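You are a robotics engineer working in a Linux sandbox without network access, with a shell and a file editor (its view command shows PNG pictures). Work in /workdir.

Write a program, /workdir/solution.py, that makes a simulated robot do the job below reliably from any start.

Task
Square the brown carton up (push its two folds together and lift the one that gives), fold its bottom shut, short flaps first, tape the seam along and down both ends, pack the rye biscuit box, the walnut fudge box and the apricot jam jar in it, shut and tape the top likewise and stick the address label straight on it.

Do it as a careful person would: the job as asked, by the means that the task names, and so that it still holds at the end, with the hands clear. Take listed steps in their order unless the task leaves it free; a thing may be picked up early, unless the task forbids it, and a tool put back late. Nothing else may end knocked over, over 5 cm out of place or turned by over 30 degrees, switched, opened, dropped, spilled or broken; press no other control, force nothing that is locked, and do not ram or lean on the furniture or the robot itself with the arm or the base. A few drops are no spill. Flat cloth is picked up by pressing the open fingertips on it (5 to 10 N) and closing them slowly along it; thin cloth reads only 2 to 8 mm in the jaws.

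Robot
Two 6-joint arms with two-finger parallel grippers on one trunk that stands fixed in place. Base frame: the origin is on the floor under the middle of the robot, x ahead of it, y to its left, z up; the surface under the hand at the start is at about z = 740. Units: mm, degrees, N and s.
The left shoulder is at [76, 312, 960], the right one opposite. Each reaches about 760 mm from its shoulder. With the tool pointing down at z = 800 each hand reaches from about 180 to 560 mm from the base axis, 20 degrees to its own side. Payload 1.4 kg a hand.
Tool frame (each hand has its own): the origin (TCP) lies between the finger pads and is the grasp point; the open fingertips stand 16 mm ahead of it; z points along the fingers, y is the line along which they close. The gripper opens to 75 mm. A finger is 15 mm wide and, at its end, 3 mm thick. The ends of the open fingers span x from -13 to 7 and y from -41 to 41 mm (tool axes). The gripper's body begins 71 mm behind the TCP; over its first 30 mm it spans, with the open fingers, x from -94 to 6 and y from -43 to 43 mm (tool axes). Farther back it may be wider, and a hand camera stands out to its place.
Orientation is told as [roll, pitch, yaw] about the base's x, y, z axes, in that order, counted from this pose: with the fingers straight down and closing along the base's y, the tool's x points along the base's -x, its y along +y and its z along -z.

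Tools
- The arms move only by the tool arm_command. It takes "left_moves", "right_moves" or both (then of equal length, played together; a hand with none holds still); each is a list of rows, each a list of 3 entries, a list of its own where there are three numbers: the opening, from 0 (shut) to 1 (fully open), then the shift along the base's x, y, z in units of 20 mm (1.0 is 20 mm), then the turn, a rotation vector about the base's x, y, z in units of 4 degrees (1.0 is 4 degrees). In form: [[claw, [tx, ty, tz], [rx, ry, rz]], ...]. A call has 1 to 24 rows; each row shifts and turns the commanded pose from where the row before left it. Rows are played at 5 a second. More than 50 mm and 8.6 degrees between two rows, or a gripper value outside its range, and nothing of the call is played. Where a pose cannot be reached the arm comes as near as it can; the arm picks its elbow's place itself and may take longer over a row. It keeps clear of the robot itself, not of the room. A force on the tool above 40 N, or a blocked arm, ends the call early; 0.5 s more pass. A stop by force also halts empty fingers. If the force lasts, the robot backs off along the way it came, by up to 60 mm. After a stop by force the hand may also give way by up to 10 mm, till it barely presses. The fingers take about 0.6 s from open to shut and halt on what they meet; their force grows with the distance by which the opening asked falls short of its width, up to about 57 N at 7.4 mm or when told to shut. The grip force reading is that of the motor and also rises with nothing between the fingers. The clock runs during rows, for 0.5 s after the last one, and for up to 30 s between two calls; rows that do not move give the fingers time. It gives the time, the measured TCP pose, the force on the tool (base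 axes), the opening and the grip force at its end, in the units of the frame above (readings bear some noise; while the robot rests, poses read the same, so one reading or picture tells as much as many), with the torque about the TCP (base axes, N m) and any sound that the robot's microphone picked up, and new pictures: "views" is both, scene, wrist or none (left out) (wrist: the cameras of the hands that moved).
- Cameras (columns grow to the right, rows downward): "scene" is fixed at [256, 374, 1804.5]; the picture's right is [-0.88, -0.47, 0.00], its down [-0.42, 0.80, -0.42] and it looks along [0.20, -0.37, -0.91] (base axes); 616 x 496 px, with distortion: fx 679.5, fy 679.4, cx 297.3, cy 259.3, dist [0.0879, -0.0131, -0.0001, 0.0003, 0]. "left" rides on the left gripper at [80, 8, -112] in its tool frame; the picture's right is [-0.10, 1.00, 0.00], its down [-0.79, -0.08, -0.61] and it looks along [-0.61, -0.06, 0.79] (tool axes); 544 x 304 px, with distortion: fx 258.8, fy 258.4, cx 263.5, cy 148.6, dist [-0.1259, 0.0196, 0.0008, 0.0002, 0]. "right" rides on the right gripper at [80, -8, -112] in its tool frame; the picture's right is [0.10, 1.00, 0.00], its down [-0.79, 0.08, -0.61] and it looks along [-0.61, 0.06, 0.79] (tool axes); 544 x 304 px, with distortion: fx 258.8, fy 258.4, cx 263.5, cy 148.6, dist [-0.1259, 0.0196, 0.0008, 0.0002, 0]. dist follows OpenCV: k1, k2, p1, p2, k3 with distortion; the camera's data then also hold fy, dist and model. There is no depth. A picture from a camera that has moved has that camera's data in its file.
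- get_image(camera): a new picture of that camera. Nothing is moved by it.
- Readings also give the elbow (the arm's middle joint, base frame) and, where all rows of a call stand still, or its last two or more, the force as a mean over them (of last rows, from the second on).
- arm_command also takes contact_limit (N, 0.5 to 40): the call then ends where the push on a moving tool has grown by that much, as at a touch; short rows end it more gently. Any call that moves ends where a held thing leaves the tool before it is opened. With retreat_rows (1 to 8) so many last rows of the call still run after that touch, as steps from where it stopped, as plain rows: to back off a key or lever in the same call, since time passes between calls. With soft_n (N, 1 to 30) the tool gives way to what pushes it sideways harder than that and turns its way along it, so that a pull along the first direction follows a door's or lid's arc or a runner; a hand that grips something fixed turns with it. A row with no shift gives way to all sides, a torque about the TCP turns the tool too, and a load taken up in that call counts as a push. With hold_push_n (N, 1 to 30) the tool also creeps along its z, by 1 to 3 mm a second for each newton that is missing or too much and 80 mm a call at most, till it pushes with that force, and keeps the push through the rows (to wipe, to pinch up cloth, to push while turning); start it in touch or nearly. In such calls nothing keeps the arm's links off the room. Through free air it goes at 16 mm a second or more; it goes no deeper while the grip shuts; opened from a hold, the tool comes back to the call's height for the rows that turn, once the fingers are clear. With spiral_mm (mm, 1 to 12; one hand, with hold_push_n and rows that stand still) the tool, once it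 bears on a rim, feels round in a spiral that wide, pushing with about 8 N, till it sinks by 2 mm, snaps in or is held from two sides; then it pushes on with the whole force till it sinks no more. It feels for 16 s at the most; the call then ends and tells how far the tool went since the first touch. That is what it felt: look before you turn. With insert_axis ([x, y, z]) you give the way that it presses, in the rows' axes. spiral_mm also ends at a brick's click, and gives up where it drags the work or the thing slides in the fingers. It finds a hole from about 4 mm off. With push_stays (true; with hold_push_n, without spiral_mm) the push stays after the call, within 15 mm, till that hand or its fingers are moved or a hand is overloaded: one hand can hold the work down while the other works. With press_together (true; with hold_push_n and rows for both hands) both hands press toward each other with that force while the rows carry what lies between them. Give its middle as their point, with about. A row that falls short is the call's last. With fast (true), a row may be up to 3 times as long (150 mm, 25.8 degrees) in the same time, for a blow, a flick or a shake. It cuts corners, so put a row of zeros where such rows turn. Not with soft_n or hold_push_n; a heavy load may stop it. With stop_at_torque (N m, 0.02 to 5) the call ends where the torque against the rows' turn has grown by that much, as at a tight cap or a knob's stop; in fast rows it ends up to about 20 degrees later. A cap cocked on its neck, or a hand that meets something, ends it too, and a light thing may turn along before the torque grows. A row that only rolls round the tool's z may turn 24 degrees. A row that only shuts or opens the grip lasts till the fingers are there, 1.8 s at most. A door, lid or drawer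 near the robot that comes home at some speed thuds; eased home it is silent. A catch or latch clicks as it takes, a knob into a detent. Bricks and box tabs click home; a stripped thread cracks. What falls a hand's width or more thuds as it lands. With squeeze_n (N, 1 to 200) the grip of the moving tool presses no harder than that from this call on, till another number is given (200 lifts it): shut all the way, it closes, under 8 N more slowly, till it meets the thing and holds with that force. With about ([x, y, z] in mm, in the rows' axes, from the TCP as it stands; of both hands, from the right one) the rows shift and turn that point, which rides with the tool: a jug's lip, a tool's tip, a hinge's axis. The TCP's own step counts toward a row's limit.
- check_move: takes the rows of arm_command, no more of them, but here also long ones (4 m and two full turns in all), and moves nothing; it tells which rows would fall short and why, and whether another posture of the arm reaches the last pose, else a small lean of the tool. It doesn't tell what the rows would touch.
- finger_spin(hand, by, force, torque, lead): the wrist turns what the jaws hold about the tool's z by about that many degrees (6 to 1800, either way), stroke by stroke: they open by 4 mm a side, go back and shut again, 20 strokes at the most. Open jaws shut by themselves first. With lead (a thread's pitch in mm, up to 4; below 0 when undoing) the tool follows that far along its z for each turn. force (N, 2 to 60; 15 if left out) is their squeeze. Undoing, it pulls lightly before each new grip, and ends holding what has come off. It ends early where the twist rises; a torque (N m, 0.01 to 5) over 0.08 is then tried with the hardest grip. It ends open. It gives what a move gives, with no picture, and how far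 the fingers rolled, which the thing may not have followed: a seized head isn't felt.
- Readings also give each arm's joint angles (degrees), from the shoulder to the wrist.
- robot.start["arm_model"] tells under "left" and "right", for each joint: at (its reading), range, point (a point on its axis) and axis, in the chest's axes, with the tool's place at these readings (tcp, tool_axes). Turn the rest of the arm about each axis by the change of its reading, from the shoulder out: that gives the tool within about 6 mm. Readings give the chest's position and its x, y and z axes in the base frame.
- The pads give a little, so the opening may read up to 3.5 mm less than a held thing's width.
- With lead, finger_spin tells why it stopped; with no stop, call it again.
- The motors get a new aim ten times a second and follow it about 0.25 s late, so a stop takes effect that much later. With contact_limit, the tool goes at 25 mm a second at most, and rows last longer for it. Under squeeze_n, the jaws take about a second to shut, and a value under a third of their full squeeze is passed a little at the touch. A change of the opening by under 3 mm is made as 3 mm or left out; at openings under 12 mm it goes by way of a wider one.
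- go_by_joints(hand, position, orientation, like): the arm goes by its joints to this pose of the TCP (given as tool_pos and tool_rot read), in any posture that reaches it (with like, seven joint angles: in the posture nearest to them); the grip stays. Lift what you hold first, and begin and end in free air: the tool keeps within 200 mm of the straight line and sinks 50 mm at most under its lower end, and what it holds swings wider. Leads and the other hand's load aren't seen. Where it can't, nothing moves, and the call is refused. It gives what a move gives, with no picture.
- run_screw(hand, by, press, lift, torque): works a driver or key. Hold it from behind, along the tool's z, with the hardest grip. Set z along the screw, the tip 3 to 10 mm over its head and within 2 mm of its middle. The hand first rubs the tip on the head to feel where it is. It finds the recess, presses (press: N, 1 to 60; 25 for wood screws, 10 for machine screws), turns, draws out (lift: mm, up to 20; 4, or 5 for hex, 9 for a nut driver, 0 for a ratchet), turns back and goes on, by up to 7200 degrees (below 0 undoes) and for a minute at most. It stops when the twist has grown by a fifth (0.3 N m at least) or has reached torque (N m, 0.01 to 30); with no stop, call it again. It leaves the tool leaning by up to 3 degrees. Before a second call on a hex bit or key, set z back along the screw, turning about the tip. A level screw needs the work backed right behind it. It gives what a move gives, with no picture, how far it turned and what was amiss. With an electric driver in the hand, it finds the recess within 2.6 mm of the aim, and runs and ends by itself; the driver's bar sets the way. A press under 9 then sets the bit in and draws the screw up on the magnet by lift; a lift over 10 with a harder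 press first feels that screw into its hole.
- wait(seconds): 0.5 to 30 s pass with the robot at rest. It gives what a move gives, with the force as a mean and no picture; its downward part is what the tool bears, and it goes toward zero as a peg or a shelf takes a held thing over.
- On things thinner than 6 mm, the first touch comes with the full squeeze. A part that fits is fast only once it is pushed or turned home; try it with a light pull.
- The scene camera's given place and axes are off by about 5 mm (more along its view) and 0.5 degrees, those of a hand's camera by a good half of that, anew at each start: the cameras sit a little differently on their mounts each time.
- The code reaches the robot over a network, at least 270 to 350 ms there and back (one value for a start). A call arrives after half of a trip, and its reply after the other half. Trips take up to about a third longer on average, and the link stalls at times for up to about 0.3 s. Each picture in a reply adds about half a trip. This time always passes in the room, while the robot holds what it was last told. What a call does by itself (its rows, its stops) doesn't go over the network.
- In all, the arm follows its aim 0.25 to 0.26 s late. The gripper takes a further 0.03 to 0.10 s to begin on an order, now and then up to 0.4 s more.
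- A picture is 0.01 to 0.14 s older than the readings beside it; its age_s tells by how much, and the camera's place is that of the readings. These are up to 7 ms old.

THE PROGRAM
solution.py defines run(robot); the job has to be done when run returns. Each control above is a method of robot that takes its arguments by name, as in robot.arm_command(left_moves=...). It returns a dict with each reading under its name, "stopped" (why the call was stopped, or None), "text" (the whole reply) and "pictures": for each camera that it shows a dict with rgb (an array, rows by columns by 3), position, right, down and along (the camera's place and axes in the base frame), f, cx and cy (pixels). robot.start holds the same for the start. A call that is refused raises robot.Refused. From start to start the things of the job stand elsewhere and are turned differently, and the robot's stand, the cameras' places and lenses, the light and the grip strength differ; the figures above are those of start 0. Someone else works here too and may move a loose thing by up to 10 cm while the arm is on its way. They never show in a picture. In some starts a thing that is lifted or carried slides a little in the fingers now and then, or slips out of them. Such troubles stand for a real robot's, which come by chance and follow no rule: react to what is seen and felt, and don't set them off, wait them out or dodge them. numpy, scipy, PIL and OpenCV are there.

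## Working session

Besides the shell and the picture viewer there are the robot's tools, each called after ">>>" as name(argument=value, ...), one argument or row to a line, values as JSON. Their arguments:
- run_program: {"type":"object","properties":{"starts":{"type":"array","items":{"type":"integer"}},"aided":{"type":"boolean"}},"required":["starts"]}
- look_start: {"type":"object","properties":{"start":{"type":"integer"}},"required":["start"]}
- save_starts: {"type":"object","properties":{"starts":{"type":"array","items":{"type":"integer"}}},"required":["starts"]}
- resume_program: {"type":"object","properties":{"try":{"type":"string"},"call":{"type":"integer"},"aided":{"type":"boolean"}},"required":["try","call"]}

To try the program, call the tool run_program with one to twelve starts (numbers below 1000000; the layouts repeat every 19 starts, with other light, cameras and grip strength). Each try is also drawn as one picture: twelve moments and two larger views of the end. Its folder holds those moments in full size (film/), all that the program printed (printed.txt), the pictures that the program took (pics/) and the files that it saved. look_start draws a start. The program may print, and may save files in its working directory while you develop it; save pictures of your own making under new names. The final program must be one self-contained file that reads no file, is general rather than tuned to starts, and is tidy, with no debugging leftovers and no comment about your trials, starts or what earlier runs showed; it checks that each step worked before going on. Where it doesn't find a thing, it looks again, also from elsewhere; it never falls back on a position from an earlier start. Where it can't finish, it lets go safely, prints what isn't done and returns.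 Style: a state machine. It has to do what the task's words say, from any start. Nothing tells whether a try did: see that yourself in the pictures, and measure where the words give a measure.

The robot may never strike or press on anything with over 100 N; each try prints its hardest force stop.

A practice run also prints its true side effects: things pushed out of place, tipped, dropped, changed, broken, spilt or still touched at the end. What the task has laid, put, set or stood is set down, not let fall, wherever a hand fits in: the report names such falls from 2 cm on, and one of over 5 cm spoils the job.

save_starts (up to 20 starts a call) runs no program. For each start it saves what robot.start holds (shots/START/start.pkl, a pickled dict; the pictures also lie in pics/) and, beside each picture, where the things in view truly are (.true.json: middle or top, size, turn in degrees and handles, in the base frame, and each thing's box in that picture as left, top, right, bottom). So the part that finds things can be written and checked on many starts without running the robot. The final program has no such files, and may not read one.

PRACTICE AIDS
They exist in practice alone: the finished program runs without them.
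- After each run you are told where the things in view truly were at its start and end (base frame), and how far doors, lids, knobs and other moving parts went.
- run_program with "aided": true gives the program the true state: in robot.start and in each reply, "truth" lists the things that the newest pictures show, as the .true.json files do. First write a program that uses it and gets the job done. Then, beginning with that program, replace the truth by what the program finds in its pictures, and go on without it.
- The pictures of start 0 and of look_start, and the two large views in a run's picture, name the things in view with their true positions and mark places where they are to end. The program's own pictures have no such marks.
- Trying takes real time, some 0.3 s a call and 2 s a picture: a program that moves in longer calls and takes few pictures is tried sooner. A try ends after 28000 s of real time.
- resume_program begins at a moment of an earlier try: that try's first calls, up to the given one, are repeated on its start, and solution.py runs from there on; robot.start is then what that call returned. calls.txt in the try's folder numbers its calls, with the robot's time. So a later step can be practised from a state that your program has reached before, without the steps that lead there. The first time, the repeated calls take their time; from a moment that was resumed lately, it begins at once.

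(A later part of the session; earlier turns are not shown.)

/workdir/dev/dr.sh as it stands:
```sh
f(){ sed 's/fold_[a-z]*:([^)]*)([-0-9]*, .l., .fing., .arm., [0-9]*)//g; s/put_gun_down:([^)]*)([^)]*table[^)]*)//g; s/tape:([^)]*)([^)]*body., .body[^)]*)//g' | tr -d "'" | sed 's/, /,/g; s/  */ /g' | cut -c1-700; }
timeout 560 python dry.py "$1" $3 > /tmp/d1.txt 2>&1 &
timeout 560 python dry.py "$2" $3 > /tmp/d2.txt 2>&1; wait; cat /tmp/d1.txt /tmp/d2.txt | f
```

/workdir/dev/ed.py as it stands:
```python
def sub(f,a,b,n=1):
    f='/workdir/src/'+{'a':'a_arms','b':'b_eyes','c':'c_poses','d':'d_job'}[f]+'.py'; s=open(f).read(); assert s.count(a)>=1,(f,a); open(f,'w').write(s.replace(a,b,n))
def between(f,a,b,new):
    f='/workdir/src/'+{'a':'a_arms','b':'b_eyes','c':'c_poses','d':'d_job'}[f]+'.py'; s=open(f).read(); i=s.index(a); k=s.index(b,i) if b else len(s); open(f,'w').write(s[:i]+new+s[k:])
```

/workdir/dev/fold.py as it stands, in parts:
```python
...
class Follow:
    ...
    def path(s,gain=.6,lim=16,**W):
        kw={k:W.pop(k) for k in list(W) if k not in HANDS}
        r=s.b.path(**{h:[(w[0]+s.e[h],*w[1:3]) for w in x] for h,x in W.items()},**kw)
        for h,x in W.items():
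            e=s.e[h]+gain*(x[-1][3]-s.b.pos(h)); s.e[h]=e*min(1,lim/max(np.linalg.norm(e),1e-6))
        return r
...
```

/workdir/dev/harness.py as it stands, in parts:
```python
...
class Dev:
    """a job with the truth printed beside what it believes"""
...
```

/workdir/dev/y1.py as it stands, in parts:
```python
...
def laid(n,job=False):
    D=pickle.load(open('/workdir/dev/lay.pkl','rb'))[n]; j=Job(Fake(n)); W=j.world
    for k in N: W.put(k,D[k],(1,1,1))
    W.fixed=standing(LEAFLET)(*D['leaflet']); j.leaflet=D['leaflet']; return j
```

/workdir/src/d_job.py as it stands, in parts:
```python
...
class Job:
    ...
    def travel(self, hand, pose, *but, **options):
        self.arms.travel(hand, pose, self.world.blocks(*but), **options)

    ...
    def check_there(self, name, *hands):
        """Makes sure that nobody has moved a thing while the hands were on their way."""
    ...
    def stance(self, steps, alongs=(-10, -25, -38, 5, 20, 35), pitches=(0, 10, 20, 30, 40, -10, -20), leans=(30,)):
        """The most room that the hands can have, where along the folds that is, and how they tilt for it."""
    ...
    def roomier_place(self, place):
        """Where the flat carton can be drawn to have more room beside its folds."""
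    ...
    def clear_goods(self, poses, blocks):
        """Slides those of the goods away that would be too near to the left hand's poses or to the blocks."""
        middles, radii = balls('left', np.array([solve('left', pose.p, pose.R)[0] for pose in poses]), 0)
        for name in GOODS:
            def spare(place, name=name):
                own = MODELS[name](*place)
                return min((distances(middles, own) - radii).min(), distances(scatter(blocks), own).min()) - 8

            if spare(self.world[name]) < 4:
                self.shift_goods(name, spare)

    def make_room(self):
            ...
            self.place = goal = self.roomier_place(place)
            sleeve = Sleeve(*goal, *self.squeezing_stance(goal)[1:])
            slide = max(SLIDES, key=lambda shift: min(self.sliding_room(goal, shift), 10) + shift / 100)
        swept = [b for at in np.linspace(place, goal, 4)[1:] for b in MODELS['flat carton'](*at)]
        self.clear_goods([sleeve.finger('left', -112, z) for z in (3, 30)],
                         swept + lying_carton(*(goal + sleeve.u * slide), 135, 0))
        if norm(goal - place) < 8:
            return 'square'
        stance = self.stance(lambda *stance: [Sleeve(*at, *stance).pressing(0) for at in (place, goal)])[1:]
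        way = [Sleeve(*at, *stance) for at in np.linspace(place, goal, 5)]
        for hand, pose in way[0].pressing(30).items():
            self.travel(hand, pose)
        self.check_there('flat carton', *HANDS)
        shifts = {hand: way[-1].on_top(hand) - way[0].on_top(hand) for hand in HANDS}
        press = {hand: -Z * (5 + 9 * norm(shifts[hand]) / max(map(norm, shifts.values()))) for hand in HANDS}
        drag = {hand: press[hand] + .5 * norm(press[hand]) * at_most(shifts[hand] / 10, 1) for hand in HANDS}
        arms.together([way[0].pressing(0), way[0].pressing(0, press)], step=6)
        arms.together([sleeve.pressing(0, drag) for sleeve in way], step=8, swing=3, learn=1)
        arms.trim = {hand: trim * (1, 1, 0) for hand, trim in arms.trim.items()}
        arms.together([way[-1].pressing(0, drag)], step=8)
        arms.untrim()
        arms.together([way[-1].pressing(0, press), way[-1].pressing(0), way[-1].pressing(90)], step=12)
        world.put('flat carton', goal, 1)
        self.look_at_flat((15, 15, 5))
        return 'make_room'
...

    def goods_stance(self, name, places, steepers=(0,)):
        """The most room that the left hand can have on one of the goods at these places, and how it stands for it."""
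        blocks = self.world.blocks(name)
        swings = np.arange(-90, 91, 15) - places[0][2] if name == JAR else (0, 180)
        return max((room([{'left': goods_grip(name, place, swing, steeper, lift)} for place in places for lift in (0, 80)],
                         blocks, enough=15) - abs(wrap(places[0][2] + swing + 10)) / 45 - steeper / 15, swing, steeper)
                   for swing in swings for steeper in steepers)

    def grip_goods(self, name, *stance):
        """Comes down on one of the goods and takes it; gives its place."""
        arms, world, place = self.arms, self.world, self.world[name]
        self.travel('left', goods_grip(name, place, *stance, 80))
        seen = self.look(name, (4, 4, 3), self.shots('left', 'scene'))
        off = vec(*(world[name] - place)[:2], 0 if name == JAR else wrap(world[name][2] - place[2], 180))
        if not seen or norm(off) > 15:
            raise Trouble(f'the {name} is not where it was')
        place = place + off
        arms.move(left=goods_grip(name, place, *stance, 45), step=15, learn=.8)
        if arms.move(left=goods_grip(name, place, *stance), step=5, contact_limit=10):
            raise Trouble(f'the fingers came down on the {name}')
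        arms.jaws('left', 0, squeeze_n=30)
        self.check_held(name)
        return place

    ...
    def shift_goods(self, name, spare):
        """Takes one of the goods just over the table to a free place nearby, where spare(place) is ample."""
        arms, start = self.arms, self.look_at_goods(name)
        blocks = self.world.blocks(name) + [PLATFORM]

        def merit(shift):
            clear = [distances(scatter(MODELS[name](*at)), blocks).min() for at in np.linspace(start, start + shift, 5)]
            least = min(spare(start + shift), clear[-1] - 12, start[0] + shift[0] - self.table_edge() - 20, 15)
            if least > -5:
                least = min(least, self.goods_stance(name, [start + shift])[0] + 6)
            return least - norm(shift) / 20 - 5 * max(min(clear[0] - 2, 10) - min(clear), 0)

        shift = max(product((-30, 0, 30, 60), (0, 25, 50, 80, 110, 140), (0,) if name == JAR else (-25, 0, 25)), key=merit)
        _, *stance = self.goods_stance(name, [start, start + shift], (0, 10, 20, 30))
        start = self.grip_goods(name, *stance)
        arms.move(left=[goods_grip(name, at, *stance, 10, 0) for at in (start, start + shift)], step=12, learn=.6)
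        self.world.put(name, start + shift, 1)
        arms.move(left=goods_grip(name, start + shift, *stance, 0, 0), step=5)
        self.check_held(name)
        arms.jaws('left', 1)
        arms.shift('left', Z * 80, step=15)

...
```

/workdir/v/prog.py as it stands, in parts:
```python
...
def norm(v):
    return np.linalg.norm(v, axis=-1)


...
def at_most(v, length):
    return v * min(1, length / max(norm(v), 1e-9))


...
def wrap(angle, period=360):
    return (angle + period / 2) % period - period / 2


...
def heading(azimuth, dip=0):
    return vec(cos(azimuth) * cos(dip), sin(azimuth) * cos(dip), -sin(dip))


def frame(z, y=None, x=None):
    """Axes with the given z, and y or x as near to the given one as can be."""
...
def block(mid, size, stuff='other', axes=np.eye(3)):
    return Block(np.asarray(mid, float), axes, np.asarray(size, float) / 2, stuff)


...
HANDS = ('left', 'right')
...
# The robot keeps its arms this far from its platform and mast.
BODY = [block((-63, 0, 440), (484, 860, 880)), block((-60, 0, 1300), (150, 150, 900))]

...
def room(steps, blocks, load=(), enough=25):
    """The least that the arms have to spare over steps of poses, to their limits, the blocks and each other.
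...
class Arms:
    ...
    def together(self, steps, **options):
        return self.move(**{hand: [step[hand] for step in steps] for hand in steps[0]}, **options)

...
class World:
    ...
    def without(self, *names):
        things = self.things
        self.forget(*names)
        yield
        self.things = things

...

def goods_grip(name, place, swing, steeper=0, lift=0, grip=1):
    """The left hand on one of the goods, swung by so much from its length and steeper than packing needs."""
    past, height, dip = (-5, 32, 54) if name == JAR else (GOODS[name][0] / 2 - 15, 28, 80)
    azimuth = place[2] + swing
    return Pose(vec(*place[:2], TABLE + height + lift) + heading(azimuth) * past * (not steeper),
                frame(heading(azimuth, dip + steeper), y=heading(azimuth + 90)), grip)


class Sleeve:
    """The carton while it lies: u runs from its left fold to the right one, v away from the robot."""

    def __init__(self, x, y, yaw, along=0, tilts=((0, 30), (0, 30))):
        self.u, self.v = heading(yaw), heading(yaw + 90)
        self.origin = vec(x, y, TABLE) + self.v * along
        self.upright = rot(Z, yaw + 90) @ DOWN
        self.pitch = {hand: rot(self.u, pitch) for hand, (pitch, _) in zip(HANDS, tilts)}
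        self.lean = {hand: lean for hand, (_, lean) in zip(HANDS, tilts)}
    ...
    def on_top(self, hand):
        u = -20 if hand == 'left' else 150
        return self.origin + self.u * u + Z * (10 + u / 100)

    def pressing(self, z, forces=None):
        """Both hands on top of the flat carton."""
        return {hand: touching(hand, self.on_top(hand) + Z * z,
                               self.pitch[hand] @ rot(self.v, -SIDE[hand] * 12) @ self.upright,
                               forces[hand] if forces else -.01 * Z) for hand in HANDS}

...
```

```bash
cd /workdir/dev; cat > e.py <<'E'
from ed import *
sub('a',"block((-63, 0, 440), (484, 860, 880))","block((-67, 0, 440), (476, 860, 880))")
between('c',"def goods_grip(","class Sleeve",'''def goods_grip(name, place, swing, lean=0, lift=0, grip=1):
    """The left hand on one of the goods, swung by so much from its length; leaning off the robot, it takes the middle."""
    past, height, dip = (-5, 32, 54) if name == JAR else (GOODS[name][0] / 2 - 15, 28, 80)
    azimuth = place[2] + swing
    return Pose(vec(*place[:2], TABLE + height + lift) + heading(azimuth) * past * (not lean),
                rot(Y, lean) @ frame(heading(azimuth, dip), y=heading(azimuth + 90)), grip)


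''')
between('d',"    def goods_stance(self","    def grip_goods(",'''    def goods_stance(self, name, places, leans=(0,)):
        """The most room that the left hand can have on one of the goods at these places, and how it stands for it."""
        blocks = self.world.blocks(name)

        def merit(swing, lean):
            azimuth = wrap(places[0][2] + swing)
            steps = [{'left': goods_grip(name, place, swing, lean, lift)} for place in places for lift in (0, 80)]
            return room(steps, blocks, enough=15) - abs(azimuth + 10) / 45 - lean / 15 - (lean * sin(azimuth)) ** 2 / 50

        swings = np.arange(-90, 91, 15) - places[0][2] if name == JAR else (0, 180)
        return max((merit(*stance), *stance) for stance in product(swings, leans))

''')
sub('d',"            return least - norm(shift) / 20 - 5","            return least - norm(shift) / 30 - 5")
sub('d',"product((-30, 0, 30, 60), (0, 25, 50, 80, 110, 140), (0,) if name == JAR else (-25, 0, 25))","product(range(-30, 91, 30), range(0, 181, 30), (0,) if name == JAR else (-25, 0, 25))")
sub('d',"(0, 10, 20, 30))\n        start","(0, 6, 12, 20, 30))\n        start")
sub('d',"        for name in GOODS:\n            def spare","        for name in sorted(GOODS, key=lambda name: -self.world[name][0]):\n            def spare")
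E
python e.py; time bash dr.sh "[1,4,5,8]" "[9,14,16,18]" place_carton; cat > t1.py <<'E'
from y1 import *
j=laid(16); W=j.world; place=W['flat carton']
with W.without(*GOODS): goal=j.roomier_place(place)
print(place,goal,j.stance(lambda *stance: [Sleeve(*at, *stance).pressing(0) for at in (place, goal)]))
E
python t1.py
```

```text
1 8 [410. 15. 144.] 501 a(464,309,-80)0 r(361,370,61)0 (22,95,24) r(331,400,61) a(524,369,-80)
4 8 [435. 55. 151.5] 589 a(472,416,-69)0 r(388,397,87)0 w(269,373,120)6 (-11,31,-19) r(358,427,112) w(269,553,95) a(472,476,-69)
5 8 [410. 5. 144.] 496 a(513,317,-59)0 r(416,293,-73)0 (34,45,9) r(416,413,-73) a(543,347,-59)
8 8 [410. 22. 150.] 490 a(466,367,-105)0 r(366,346,100)0 (35,50,-10) r(336,436,125) a(466,427,-105)
9 8 [435. 30. 150.] 496 a(556,412,-73)0 r(463,439,-89)0 (-13,23,-18) r(463,499,-89) a(556,442,-73)
14 8 [416. -10. 144.] 578 a(456,313,-113)0 r(333,250,-179)0 w(223,294,-80)20 make_room:(7,l,4,56)(2,l,fing,body,180) (49,89,-17) r(333,370,-204) w(223,294,-105) a(516,403,-113)
16 8 [447. 15. 150.] 366 make_room:(16,r,4,29)(-11,r,cam,body,74) (-4,-31,11)
18 8 [435. 40. 156.] 326 overbend:(15,l,4,193)(-1,r,fing,feeder,124) (0,0,0)
[ 361.   63. -112.] [ 366.5   61.7 -103.2] (np.float64(12.00308279365091), 5, ((0, 30), (10, 30)))
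real	0m44.129s
user	1m20.876s
sys	0m0.222s
```

```bash
cd /workdir/dev; cat > e.py <<'E'
from ed import *
sub('d',"key=lambda name: -self.world[name][0]","key=lambda name: self.world[name][0]")
between('d',"        stance = self.stance(lambda *stance: [Sleeve(*at","        arms.together([way[0].pressing(0), way",'''        shifts = {hand: Sleeve(*goal).on_top(hand) - Sleeve(*place).on_top(hand) for hand in HANDS}
        press = {hand: -Z * (5 + 9 * norm(shifts[hand]) / max(map(norm, shifts.values()))) for hand in HANDS}
        drag = {hand: press[hand] + .5 * norm(press[hand]) * at_most(shifts[hand] / 10, 1) for hand in HANDS}
        stance = self.stance(lambda *stance: [Sleeve(*at, *stance).pressing(0, drag) for at in (place, goal)])[1:]
        way = [Sleeve(*at, *stance) for at in np.linspace(place, goal, 5)]
        for hand, pose in way[0].pressing(30).items():
            self.travel(hand, pose)
        self.check_there('flat carton', *HANDS)
''')
E
python e.py; time bash dr.sh "[1,4,5,8]" "[9,14,16,7]" place_carton; cat > ../solution.py <<'E'
import sys; sys.path.insert(0,'/workdir/dev')
from harness import *
def run(robot): Dev(robot).run(until=('turn_gun',),most=40,troubles=3)
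E
```

```text
1 8 [410. 15. 144.] 494 r(361,370,61)0 a(464,309,-80)0 (22,95,24) r(331,400,61) a(524,369,-80)
4 8 [435. 55. 151.5] 565 w(269,373,120)6 r(388,397,87)0 a(472,416,-69)0 (-11,31,-19) r(388,457,87) w(269,433,120) a(472,476,-69)
5 8 [410. 5. 144.] 491 r(416,293,-73)6 a(513,317,-59)0 (34,45,9) r(416,413,-73) a(543,347,-59)
8 8 [410. 22. 150.] 482 r(366,346,100)0 a(466,367,-105)0 (35,50,-10) r(336,436,125) a(466,427,-105)
9 8 [435. 30. 150.] 501 r(463,439,-89)0 a(556,412,-73)0 (-13,23,-18) r(463,499,-89) a(556,442,-73)
14 8 [416. -10. 144.] 585 w(223,294,-80)6 r(333,250,-179)6 a(456,313,-113)0 make_room:(7,l,4,171)(-5,l,fing,body,71) (49,89,-17) r(393,430,-179) w(253,384,-80) a(516,403,-113)
16 8 [447. 15. 150.] 365 make_room:(16,r,4,29)(1,r,fing,feeder,83) (-4,-31,11)
7 8 [441. 15. 150.] 449 w(305,212,-80)0 r(400,240,-90)0 (0,0,0) r(400,300,-90) w(275,242,-105)
real	0m45.084s
user	1m24.284s
sys	0m0.246s
```

```bash
cd /workdir; cat solution.py; ls; ls dev; wc -l src/*
```

```text
import sys; sys.path.insert(0,'/workdir/dev')
from harness import *
def run(robot): Dev(robot).run(until=('turn_gun',),most=40,troubles=3)
dev
pics
runs
shots
solution.py
src
st
start0
v
__pycache__
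bench.py
cal1.py
cal2.py
cal3.py
cam.py
camerr.py
col.py
colr.py
crop.py
dr.sh
dry.py
e.py
ed.py
fake.py
film.py
fitk.py
flap.py
fold.py
gs.py
gun.py
harness.py
kin.py
lay.pkl
lay.py
layouts.py
lib.py
mklay.py
p.py
pinch.py
plan.py
probe.py
ro.py
see.py
sheet.py
sq.py
srch.py
stub.py
t.py
t1.py
tab.py
tab2.py
turn.py
vw.py
x1.py
x2.py
x3.py
x4.py
x_fold.py
y1.py
y10.py
y11.py
y12.py
y13.py
y14.py
y2.py
y3.py
y4.py
y5.py
y6.py
y7.py
y8.py
y9.py
z.py
   483 src/a_arms.py
   541 src/b_eyes.py
   294 src/c_poses.py
  1085 src/d_job.py
  2403 total
```

```bash
cd /workdir; cat src/d_job.py
```

```text
# ---------------------------------------------------------------- the job

THINGS = ('flat carton', 'feeder', 'gun', RYE, FUDGE, JAR)
CARTONS = ('flat carton', 'lying carton', 'bottom', 'top')
UNKNOWN = [block((400, 0, 780), (600, 1400, 80)), block((700, 0, 900), (300, 900, 400))]
# Where a hand's camera looks from and at, counted from the things on its side, and the roll of its wrist.
VIEWS = (((60, 60, 330), (0, 50, 0), 0), ((-130, 110, 300), (20, 0, 0), 80), ((90, -110, 280), (0, 0, 0), -50),
         ((-60, -100, 300), (0, 40, 0), -90), ((30, 90, 260), (-20, -90, 0), 60), ((110, 20, 250), (-20, -20, 0), 0))
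# The heights at which the left and the right fingers meet the folds, try by try.
FOLD_HEIGHTS = ((3.2, 7.6), (3.2, 9), (4.4, 7.6), (3.2, 6.2), (4.4, 9.3), (2.6, 5))
SCOOP_DIPS = (42, 50)
SLIDES = range(0, 151, 30)
# The roller's place along the seam and over it, the gun's lean, and its push along the seam and upward.
TAPE_START = ((-116, -48, 12, 9, 1), (-116, -30, 12, 9, 1), (-116, -5, 12, 9, 2), (-116, 12, 12, 7, 3), (-112, 23, 10, 3, 1),
              (-103, 21, 8, 2), (-96, 14, 6, 2, -7), (-55, 14, 5, 2, -8), (-15, 14, 5, 2, -8))
TAPE_END = ((20, 14, 15, 1, -7), (55, 14, 30, 1, -7), (85, 14, 45, 1, -6), (104, 14, 54, 1, -6),
            (118, 12, 57, 0, -5), (131, 2, 59), (131, -10, 59), (116, -16, 59, -7), (116, -58, 59, -7))
TAPE_CUT = ((116, -58, 48, -6), (116, -58, 38, -5), (117, -58, 30, -5))
# The left hand's way into the carton for each of the goods: along the seam, across it, height, dip and lean.
WAYS_IN = {name: [(s, across * part, z, dip, lean * part) for s, z, dip, part in (
    (-5, 985, 72, 0), (-5, 950, 78, 0), (-8, 900, 80, .3), (-12, 860, 80, .6), (-16, 820, 80, 1), (-16, 780, 80, 1))]
    for name, across, lean in ((RYE, 34, 12), (FUDGE, -30, -12))}
WAYS_IN[JAR] = [(-40, 0, 975, 60), (-42, 0, 930, 60), (-60, 0, 905, 60), (-62, 0, 860, 59), (-62, 0, 820, 55), (-62, 0, 779, 54)]


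TASKS = ('square the carton up', 'fold and tape the bottom', *(f'pack the {name}' for name in GOODS),
         'fold and tape the top', 'put the tape gun back', 'stick the label on')
# Where the job takes up again when a state has failed, if not with that same state.
RETRY = {**dict.fromkeys(('make_room', 'square', 'overbend', 'stand_up', 'turn_over'), 'find_carton'),
         **dict.fromkeys(('spread', 'fold_short', 'fold_long'), 'place_carton'),
         'tape': 'put_gun_down', 'check_seam': 'place_carton', 'lay_label': 'find_label', 'take_label': 'find_label'}
MOST_FAILURES = 4


class Job:
    """Each state is a method that does one step, checks it, and gives the next state or raises Trouble."""

    def __init__(self, robot):
        self.arms = Arms(robot)
        self.world = World(self.arms)
        self.state, self.failed, self.end = 'survey', None, 'bottom'
        self.todo, self.tries = list(TASKS), Counter()
        self.scene = View('scene', robot.start['pictures']['scene'], {}, [])
        self.parks = {hand: self.choose_park(hand) for hand in HANDS}
        self.leaflet, self.place, self.settled = None, None, False
        self.gun_home, self.gun_rest, self.taped = None, None, False

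    def run(self):
        while self.state != 'done':
            self.step()
        print('Not done: ' + '; '.join(self.todo) if self.todo else 'The parcel is packed, taped and labelled.')

    def step(self):
        try:
            self.state = getattr(self, self.state)()
        except (Trouble, self.arms.robot.Refused) as trouble:
            print(f'{self.state}: {trouble}')
            self.tries['failed', self.state, self.end] += 1
            self.failed, self.state = self.state, 'done' if self.state == 'stop' else 'recover'

    def tick(self, task):
        self.todo = [each for each in self.todo if each != task]

    # ------------------------------------------------------------ moving and looking

    def travel(self, hand, pose, *but, **options):
        self.arms.travel(hand, pose, self.world.blocks(*but), **options)

    def choose_park(self, hand):
        """A place at the side from which the arm hides little from the scene camera."""
        side = SIDE[hand]
        rays = np.array([(x, y, TABLE) for x in range(250, 700, 50) for y in range(-450, 451, 50)]) - self.scene.eye
        parks = [Pose(vec(x, y * side, 955), rot(Z, yaw * side) @ DOWN, 1)
                 for x, y, yaw in ((270, 520, 45), (200, 560, 60), (110, 580, 80), (20, 580, 98))]
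        return min(parks, key=lambda park: (self.scene.cast(rays, arm_blocks(hand, park, 10))[0] >= 0).sum())

    def park(self, *hands):
        for hand in hands:
            if norm(self.arms.goal(hand).p - self.parks[hand].p) > 30:
                self.travel(hand, self.parks[hand])

    def viewpoint(self, hand, eye, target, wrist=0, grip=1):
        """A free pose that shows the target from about there, with the wrist rolled about as asked."""
        best, blocks = (-np.inf, None), self.world.blocks()
        for share in (0, .2, .4, .7):
            poses = [looking(hand, eye + (vec(380, 260 * SIDE[hand], 1050) - eye) * share, target, roll)
                     for roll in range(0, 360, 15)]
            q, spare = map(np.array, zip(*(solve(hand, pose.p, pose.R) for pose in poses)))
            free = (spare > 3) & (self.arms.clearance(hand, q, grip, blocks).min(1) > 25)
            score = np.where(free, -np.abs(q[:, 5] - wrist) - 75 * share, -np.inf)
            if score.max() > best[0]:
                best = (score.max(), poses[score.argmax()]._replace(grip=grip))
        return best[1]

    def view_from(self, hand, eye, target, wrist=0):
        pose = self.viewpoint(hand, eye, target, wrist)
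        if pose is not None:
            self.travel(hand, pose)
        return self.world.shoot(hand)

    def look(self, name, spread, views):
        """Finds a thing again that has shifted by about the spread, or else farther.

        Gives the share of its edges that shows there, or 0 if that is too little.
        """
        world = self.world
        start, before = world.belief(), world[name]
        best = (0, 0, start, False)
        for width, first in product((1, 2, None), range(len(views))):
            if best[3]:
                break
            world.believe(start)
            if width:
                world.loosen(name, np.multiply(spread, width))
            elif not world.locate(views[first], name, np.maximum(spread, np.resize((9, 9, 5, 0, 0, 0, 0, 0), len(spread)))):
                continue
            for view in views[first + (not width):] + views[:first]:
                world.observe(view, [name])
            found, count = world.count_edges(name, views)
            score = (found - .2 * count) * (1 if width else .85)
            if score > best[0] and found > .3 * count:
                likely = not width or (np.abs(world[name] - before) < 2 * width * np.add(spread, .3))[:3].all()
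                best = (score, found / count, world.belief(), likely and found > .42 * count)
        world.believe(best[2])
        return best[1]

    def check_there(self, name, *hands):
        """Makes sure that nobody has moved a thing while the hands were on their way."""
        world, views = self.world, self.shots('scene', *hands)
        before, place, spread = world.belief(), world[name], np.full(len(world[name]), 2)
        world.loosen(name, spread)
        found, count = world.count_edges(name, views)
        if found < .35 * count - 3 and not (self.look(name, spread, views) and norm((world[name] - place)[:2]) < 12):
            raise Trouble(f'the {name} is not where it was')
        world.believe(before)

    def tell_carton(self, guesses, views):
        """Takes the one of the guesses (name, state, spread) that shows best, and gives the state that follows."""
        world = self.world
        start, best = world.belief(), (0, None, None)
        for name, state, spread in guesses:
            world.forget(*CARTONS)
            world.put(name, state, 1)
            share = self.look(name, spread, views)
            if share > best[0] and not (name == 'lying carton' and world[name][3] < 14):
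                best = (share, name, world[name])
            world.believe(start)
        world.forget(*CARTONS)
        _, name, state = best
        if name is None:
            raise Trouble('the carton is not to be seen')
        world.put(name, state, 1)
        if name == 'lying carton':
            return 'overbend' if state[3] < 70 else 'stand_up'
        if name == 'flat carton':
            return 'make_room'
        self.end = name
        return 'turn_over' if name == 'bottom' and TASKS[1] not in self.todo else 'place_carton'

    def shots(self, *cameras):
        return [self.world.shoot(camera) for camera in cameras]

    def look_at_goods(self, name):
        """Looks for one of the goods again, with the left hand from above and with the scene camera."""
        middle = vec(*self.world[name][:2], TABLE + 20)
        for eye in ((-70, 40, 270), (40, -60, 300), (-110, 120, 250)):
            if self.look(name, (12, 12, 8), [self.view_from('left', middle + eye, middle), self.world.shoot('scene')]):
                return self.world[name]
        raise Trouble(f'the {name} is not to be seen')

    def look_at_flat(self, spread):
        if not self.look('flat carton', spread, self.shots('scene', *HANDS)):
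            raise Trouble('the flat carton is not to be seen')

    def table_edge(self):
        return self.leaflet[0] - 375

    def rim(self):
        return Rim(self.end, *self.world[self.end][:4])

    # ------------------------------------------------------------ survey

    def search_view(self, view):
        world = self.world
        known = list(world.things)
        if known:
            world.observe(view, known)
        for name in THINGS:
            if name not in known:
                world.locate(view, name, (20, 20, 8))
        world.aim(view)
        if self.leaflet is None:
            self.leaflet = next(iter(search(view, 'leaflet')), None)
        world.fixed = UNKNOWN[1:] if self.leaflet is None else standing(LEAFLET)(*self.leaflet)

    def survey(self):
        """Finds the things, and the errors of the joints and cameras from how the views disagree."""
        world = self.world
        world.fixed = UNKNOWN
        self.park(*HANDS)
        world.fixed = []
        self.search_view(world.shoot('scene'))
        for hand, away in (('left', vec(0, 170, 0)), ('right', vec(50, -320, 0))):
            middle = vec(*(world['flat carton'][:2] if 'flat carton' in world.things else (400, 80)), TABLE) + away
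            mirror, fixed = vec(1, SIDE[hand], 1), world.fixed
            world.fixed = fixed + UNKNOWN[:1]
            views = [self.view_from(hand, middle + mirror * eye, middle + mirror * aim, wrist)
                     for eye, aim, wrist in VIEWS]
            self.park(hand)
            world.fixed = fixed
            world.measure_fingertips(hand, views)
            for view in views:
                self.search_view(view)
        if self.leaflet is None:
            self.search_view(self.view_from('right', vec(330, -80, 1080), vec(650, 30, 820)))
            self.park('right')
        missing = [name for name in THINGS if name not in world.things] + ['leaflet'] * (self.leaflet is None)
        if missing:
            raise Trouble('not found: ' + ', '.join(missing))
        self.arms.offsets = {hand: world[hand] for hand in HANDS}
        return 'make_room'

    # ------------------------------------------------------------ squaring up and standing up

    def stance(self, steps, alongs=(-10, -25, -38, 5, 20, 35), pitches=(0, 10, 20, 30, 40, -10, -20), leans=(30,)):
        """The most room that the hands can have, where along the folds that is, and how they tilt for it."""
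        blocks = self.world.blocks('flat carton', 'lying carton')

        def best_tilt(along, hand):
            return max((room([{hand: step[hand]} for step in steps(along, (tilt, tilt)) if hand in step], blocks, enough=16)
                        - abs(tilt[0]) / 10 + (tilt[1] - 30) * .8, tilt) for tilt in product(pitches, leans))

        plans = []
        for along in alongs:
            spare, tilts = zip(*(best_tilt(along, hand) for hand in HANDS))
            plans.append((min(spare) - abs(along + 5) / 12, along, tilts))
        return max(plans)

    def squeezing_stance(self, place, **options):
        def steps(*stance):
            sleeve = Sleeve(*place, *stance)
            return [sleeve.beside(7, (3, 4)), sleeve.squeezed(9, 28, (3, 8)), sleeve.squeezed(90, 4, (3, 8))]

        return self.stance(steps, **options)

    def sliding_room(self, place, shift):
        """The room for bending the carton over and for taking its flap, once it is slid to the right by so much."""
        blocks = self.world.blocks('flat carton', 'lying carton') + [PLATFORM]
        at = place + heading(place[2]) * shift
        clear = min(distances(scatter(lying_carton(*at, angle, 0)), blocks).min() for angle in (85, 135))
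        if clear < -10:
            return clear - 6
        scoop = max(room([{'right': pose} for pose in scooping(upper_hinge(*at, 89), at[2] + 90, dip)[1::4]], blocks)
                    for dip in SCOOP_DIPS)
        return min(clear - 4, scoop)

    def later_room(self, place):
        return max(self.sliding_room(place, shift) for shift in SLIDES)

    def roomier_place(self, place):
        """Where the flat carton can be drawn to have more room beside its folds."""
        blocks = self.world.blocks('flat carton')

        def clear(x, y, yaw):
            points = scatter(MODELS['flat carton'](x, y, yaw))
            folds = x + min(cos(yaw) * u for u in (-101, 251))
            return min(distances(points, blocks).min(), points[:, 0].min() - 150, folds - self.table_edge() - 50)

        def merit(goal):
            if min(clear(*at) for at in np.linspace(place, goal, 5)) < min(clear(*place) - 2, 6):
                return -np.inf
            near_flap = goal[0] + 100 * cos(goal[2]) + 145 * sin(goal[2])
            spare, cost = min(13, near_flap - 175), norm((goal - place) / (30, 30, 12))
            if spare - cost > best[0]:
                spare = min(spare, self.squeezing_stance(goal, alongs=(-35, -5, 30), pitches=(0, 25))[0])
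            if spare - cost > best[0]:
                spare = min(spare, self.later_room(goal) + 4)
            return spare - cost

        best = (-np.inf, tuple(place))
        best = max((merit(goal), tuple(goal)) for goal in (place, place if self.place is None else self.place))
        for spread, count in ((1, 200), (.4, 60), (.2, 30)):
            for goal in best[1] + self.arms.random.normal(size=(count, 3)) * (50, 35, 14) * spread:
                best = max(best, (merit(goal), tuple(goal)))
        return vec(*best[1])

    def clear_goods(self, poses, blocks):
        """Slides those of the goods away that would be too near to the left hand's poses or to the blocks."""
< truncated lines 291-799 >
...ut('gun', place, 1)
        return 'check_seam'

    def check_seam(self):
        """Looks whether the flaps stay shut under tape that covers the seam; if the strip is not whole, lays another."""
        views = self.view_carton((8, 8, 3, 3, 1, 1, 8, 8))
        rim = self.rim()
        if min(self.world[self.end][6:]) < 70:
            raise Trouble('the flaps sprang open again')
        self.tries['taped', self.end] += 1
        if not self.taped and self.tries['taped', self.end] < 3:
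            self.set_flaps(90, 90, 90, 90)
            self.travel('left', rim.holding(50))
            self.arms.move(left=[rim.holding(10), rim.holding(2, 18)], step=6)
            return 'fetch_gun'
        self.set_flaps(90, 90, 90, 90)
        self.tick(f'fold and tape the {self.end}')
        return 'turn_over' if self.end == 'bottom' else 'return_gun'

    # ------------------------------------------------------------ turning over and packing

    def swing_over(self, start, end, height):
        """Lifts the carton between two fingertips off its middle, so that it swings a quarter turn, and sets it down.

        start and end are each a rim, the fingertips' place along its seam and their height.
        """
        arms, (rim, s, z), (goal, end_s, end_z) = self.arms, start, end
        arms.together([rim.between(s, z, 22)], step=15, learn=.9)
        arms.together([rim.between(s, z), rim.between(s, z, 0, 18)], step=5, rest=1)
        arms.together([rim.between(s, height, 0, 18, .45)], step=6, rest=2)
        arms.together([goal.between(end_s + 30, height, 0, 18, .45)], step=10)
        arms.together([goal.between(end_s, end_z, 0, 18)], step=6)
        arms.together([goal.between(end_s, end_z), goal.between(end_s, end_z, 25)], step=8)

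    def turn_over(self):
        arms, world, rim = self.arms, self.world, self.rim()
        self.place = self.choose_place('top')
        blocks = world.blocks('bottom')

        def merit(shift):
            goal = Rim('top', *(self.place + shift))
            clear = distances(scatter(MODELS['top'](*(self.place + shift), 0, 0, 0, 0, 0)), blocks).min()
            return min(room([goal.between(8, 843, 25), goal.between(-29, 886, 25)], blocks, enough=15), clear - 20) - norm(shift) / 8

        shift = max(product((0, -20, -40), (0, 20, 40, 60, -20), (0,)), key=merit)
        goal = Rim('top', *(self.place + shift))
        for hand, pose in rim.between(45, 940, 40).items():
            self.travel(hand, pose)
        self.check_there(self.end, *HANDS)
        self.swing_over((rim, 45, 860), (goal, -29, 886), 945)
        self.swing_over((goal, 8, 843), (goal, 0, 838), 900)
        arms.together([goal.between(0, 960, 40)], step=20)
        world.forget('bottom')
        self.end = 'top'
        world.put('top', (*(self.place + shift), rim.skew, 0, 0, 0, 0), 1)
        return 'place_carton'

    def goods_stance(self, name, places, leans=(0,)):
        """The most room that the left hand can have on one of the goods at these places, and how it stands for it."""
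        blocks = self.world.blocks(name)

        def merit(swing, lean):
            azimuth = wrap(places[0][2] + swing)
            steps = [{'left': goods_grip(name, place, swing, lean, lift)} for place in places for lift in (0, 80)]
            return room(steps, blocks, enough=15) - abs(azimuth + 10) / 45 - lean / 15 - (lean * sin(azimuth)) ** 2 / 50

        swings = np.arange(-90, 91, 15) - places[0][2] if name == JAR else (0, 180)
        return max((merit(*stance), *stance) for stance in product(swings, leans))

    def grip_goods(self, name, *stance):
        """Comes down on one of the goods and takes it; gives its place."""
        arms, world, place = self.arms, self.world, self.world[name]
        self.travel('left', goods_grip(name, place, *stance, 80))
        seen = self.look(name, (4, 4, 3), self.shots('left', 'scene'))
        off = vec(*(world[name] - place)[:2], 0 if name == JAR else wrap(world[name][2] - place[2], 180))
        if not seen or norm(off) > 15:
            raise Trouble(f'the {name} is not where it was')
        place = place + off
        arms.move(left=goods_grip(name, place, *stance, 45), step=15, learn=.8)
        if arms.move(left=goods_grip(name, place, *stance), step=5, contact_limit=10):
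            raise Trouble(f'the fingers came down on the {name}')
        arms.jaws('left', 0, squeeze_n=30)
        self.check_held(name)
        return place

    def check_held(self, name):
        if abs(self.arms.gap('left') - GOODS[name][1] + 2) > 7:
            raise Trouble(f'the {name} is not in the fingers')

    def shift_goods(self, name, spare):
        """Takes one of the goods just over the table to a free place nearby, where spare(place) is ample."""
        arms, start = self.arms, self.look_at_goods(name)
        blocks = self.world.blocks(name) + [PLATFORM]

        def merit(shift):
            clear = [distances(scatter(MODELS[name](*at)), blocks).min() for at in np.linspace(start, start + shift, 5)]
            least = min(spare(start + shift), clear[-1] - 12, start[0] + shift[0] - self.table_edge() - 20, 15)
            if least > -5:
                least = min(least, self.goods_stance(name, [start + shift])[0] + 6)
            return least - norm(shift) / 30 - 5 * max(min(clear[0] - 2, 10) - min(clear), 0)

        shift = max(product(range(-30, 91, 30), range(0, 181, 30), (0,) if name == JAR else (-25, 0, 25)), key=merit)
        _, *stance = self.goods_stance(name, [start, start + shift], (0, 6, 12, 20, 30))
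        start = self.grip_goods(name, *stance)
        arms.move(left=[goods_grip(name, at, *stance, 10, 0) for at in (start, start + shift)], step=12, learn=.6)
        self.world.put(name, start + shift, 1)
        arms.move(left=goods_grip(name, start + shift, *stance, 0, 0), step=5)
        self.check_held(name)
        arms.jaws('left', 1)
        arms.shift('left', Z * 80, step=15)

    def lies_inside(self, name):
        """Whether the colour of one of the goods shows where it belongs in the carton."""
        rim = self.rim()
        self.travel('left', rim.inside(60, 0, 990, 70)._replace(grip=1))
        view = self.world.shoot('left')
        self.world.aim(view)
        s, o = WAYS_IN[name][-1][:2]
        spots = [rim.at(s + along, o + across, -68) for along in range(-20, 31, 4) for across in range(-32, 33, 4)]
        return view.share(COLOURS[name], np.array([spots]))[0] > .04

    def pack(self):
        """Puts the next of the goods into the carton."""
        arms, world = self.arms, self.world
        name = next((name for name in GOODS if f'pack the {name}' in self.todo), None)
        if name is None:
            return 'fold_short'
        self.park('right')
        spare, *stance = self.goods_stance(name, [self.look_at_goods(name)])
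        if spare < 0 and self.tries['shifted', name] < 2:
            self.tries['shifted', name] += 1
            self.shift_goods(name, lambda place: 15)
            return 'pack'
        place = self.grip_goods(name, *stance)
        hand = goods_grip(name, place, *stance)
        arms.load['left'] = [(*((vec(*place[:2], TABLE + 20) + heading(place[2]) * along - hand.p) @ hand.R), 34)
                             for along in ((0,) if name == JAR else (-35, 0, 35))]
        arms.move(left=goods_grip(name, place, *stance, 90, 0), step=15)
        way = [self.rim().inside(*step) for step in WAYS_IN[name]]
        self.travel('left', way[0], name, step=25)
        self.check_there('top')
        arms.move(left=way[:-1], step=12, learn=.7)
        arms.move(left=way[-1], step=6)
        self.check_held(name)
        arms.jaws('left', (arms.gap('left') + 10) / OPENING)
        arms.load['left'] = ()
        world.forget(name)
        self.tick(f'pack the {name}')
        arms.move(left=way[::-1], step=15)
        self.lies_inside(name)
        return 'pack'

    # ------------------------------------------------------------ labelling

    def take_label(self):
        """Pinches the label's free end and peels it off the feeder."""
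        arms, world = self.arms, self.world
        self.park('left')
        middle = vec(*world['feeder'][:2], TABLE + 75)
        if not self.look('feeder', (8, 8, 4), [self.view_from('right', middle + (-130, -40, 190), middle), world.shoot('scene')]):
            raise Trouble('the label is not to be seen')
        blocks = world.blocks('feeder')
        dip = max(range(25, 56, 5), key=lambda dip: room(
            [{'right': pose} for pose in peeling(*world['feeder'], dip)], blocks, enough=10) - dip / 8)
        self.travel('right', peeling(*world['feeder'], dip)[0])
        self.look('feeder', (3, 3, 1), self.shots('right'))
        way = peeling(*world['feeder'], dip)
        arms.move(right=way[1], step=8, learn=.9)
        arms.move(right=way[2], step=6, learn=.7)
        arms.move(right=way[3:6], step=4, rest=3, squeeze_n=200)
        arms.move(right=way[6:], step=8)
        arms.load['right'] = [(-3 + 35 * side, 0, 100 - 15 * side, 14) for side in (-1, 0, 1)]
        return 'lay_label'

    def lay_label(self):
        """Lines the label up over the right flap, lays it down from its far end on, and lets go of it."""
        arms, world, rim = self.arms, self.world, self.rim()
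        azimuth, dip, free = rim.seam - 180, 25, 92
        tips = rim.at(-52, LABEL_ASIDE, 16) - heading(azimuth, dip + 9) * free
        self.travel('right', label_pinch(tips + Z * 15, azimuth, dip))
        self.view_from('left', rim.at(-20, 110, 220), rim.at(0, LABEL_ASIDE, 20))
        for _ in range(2):
            arms.move(right=label_pinch(tips, azimuth, dip), step=8, learn=.9)
            hand = arms.pose('right')
            held = hand.p + hand.R @ vec(-3, 0, 16)
            world.put('label', (*(held + heading(azimuth, dip + 9) * free), azimuth, dip + 9), 1)
            world.loosen('top', (3, 3, 1.5, 1, 1, 1, 1, 1))
            views = self.shots('scene', 'left')
            for view in views:
                world.observe(view, ['top'])
            if not self.look('label', (6, 6, 6, 4, 5), views):
                world.forget('label')
                raise Trouble('the label is not in the fingers')
            rim, (*end, pointing, _) = self.rim(), world['label']
            swing = wrap(rim.seam - 180 - pointing)
            span = rot(Z, swing) @ (held - end)
            azimuth, tips = azimuth + swing, rim.at(-52, LABEL_ASIDE, 16) + span
        world.forget('label')
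        arms.load['right'] = ()
        free, slope = np.hypot(span @ rim.a, span[2]), atan2(span[2], span @ rim.a)
        arms.move(right=label_pinch(tips, azimuth, dip), learn=.7)
        arms.move(right=[label_pinch(rim.at(free * cos(t) - 52, LABEL_ASIDE + span @ rim.d, 2 + free * sin(t)), azimuth, dip)
                         for t in np.linspace(slope, 7, 6)], step=4)
        self.travel('left', rim.on_label(-42, 40))
        arms.move(left=rim.on_label(-42, 12), step=10, learn=.9)
        arms.move(left=rim.dabbing(-42) + rim.dabbing(-24) + rim.dabbing(-6)[:-1], step=12)
        tips = rim.at(free - 53, LABEL_ASIDE + span @ rim.d, 2 + free * sin(7))
        arms.move(right=label_pinch(tips, azimuth, dip, 14), rest=2)
        arms.move(right=[label_pinch(tips + rim.way(*by), azimuth, dip, 14) for by in ((30, 0, 0), (90, -60, 50))], step=6)
        arms.move(left=rim.on_label(-6, 12))
        return 'press_label'

    def press_label(self):
        arms, world, rim = self.arms, self.world, self.rim()
        for aside in (0, -22, 22):
            arms.move(left=[pose for s in (-42, -24, -6, 12, 29, 45) for pose in rim.dabbing(s, aside)], step=15)
        arms.move(left=rim.on_label(40, 80), step=15)
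        views = self.view_carton((4, 4, 2, 1, 1, 1, 1, 1))
        rim = self.rim()
        world.put('label', (*rim.at(-52, LABEL_ASIDE, 2.5), rim.seam - 180, 0), 1)
        seen = self.look('label', (8, 6, .5, 4, 2), views)
        *_, pointing, dip = world['label']
        world.forget('label')
        if not seen or abs(dip) > 4:
            raise Trouble('the label does not lie flat')
        if abs(wrap(pointing - rim.seam, 180)) < 6:
            self.tick('stick the label on')
        return 'stop'

    def find_label(self):
        return 'take_label'

    # ------------------------------------------------------------ when a step has failed

    def draw_back(self, hand):
        """Takes the hand off what it works on; what it carries stays in it."""
        arms = self.arms
        arms.untrim(hand)
        p, R, grip, _ = arms.pose(hand)
        if arms.load[hand] and arms.gap(hand) < 8:
            arms.load[hand] = ()
        if norm(p - self.parks[hand].p) > 30:
            back = 0 if arms.load[hand] else -R[:, 2] * 45
            up = Z * np.clip(1020 - p[2], 0, 70)
            with suppress(Blocked):
                arms.move(**{hand: Pose(p, R, 0 if arms.load[hand] else min(grip + .2, 1))}, rest=2)
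            for to in (p + back, p + back + up):
                with suppress(Blocked):
                    arms.move(**{hand: Pose(to, R)}, step=12)

    def recover(self):
        for hand in ('right',) if self.failed == 'fetch_gun' else HANDS:
            self.draw_back(hand)
        if self.failed == 'recover' or self.tries['failed', self.failed, self.end] > MOST_FAILURES:
            return 'stop'
        return RETRY.get(self.failed, self.failed)

    def find_carton(self):
        """Finds out whether the carton is flat, lies open or stands, and where."""
        world = self.world
        known = {name: world[name] for name in CARTONS if name in world.slots}
        last = next((world[name] for name in CARTONS if name in world.things), known.get('lying carton', known['flat carton']))
        self.park(*HANDS)
        world.forget(*CARTONS)
        upright = (14, 14, 5, 4, 3, 3, 8, 3)
        if TASKS[0] in self.todo:
            guesses = [('flat carton', last[:3], (12, 12, 5))]
            guesses += [('lying carton', (*last[:3], angle, 0), (12, 12, 5, 10, 8)) for angle in (30, 60, 88)]
            if self.failed == 'stand_up' and self.place is not None:
                guesses.append(('bottom', (*self.place, 0, 0, 0, 0, 0), upright))
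        else:
            guesses = [('bottom', known['bottom'], (14, 14, 5, 2, 1, 1, 1, 1)), ('top', (*self.place, 0, 0, 0, 0, 0), upright)]
        middle, views = vec(430, 30, 800), self.shots('scene')
        world.fixed, fixed = world.fixed + [block(middle, (400, 500, 260))], world.fixed
        try:
            views += [self.view_from(hand, middle + vec(-90, 190 * SIDE[hand], 300), middle) for hand in HANDS]
            self.park(*HANDS)
        finally:
            world.fixed = fixed
        return self.tell_carton(guesses, views)

    def stop(self):
        """Sets down what the hands hold, and takes them clear."""
        if self.arms.load['right'] and self.arms.gap('right') > 8:
            self.put_gun_down()
        self.park(*HANDS)
        return 'done'
```

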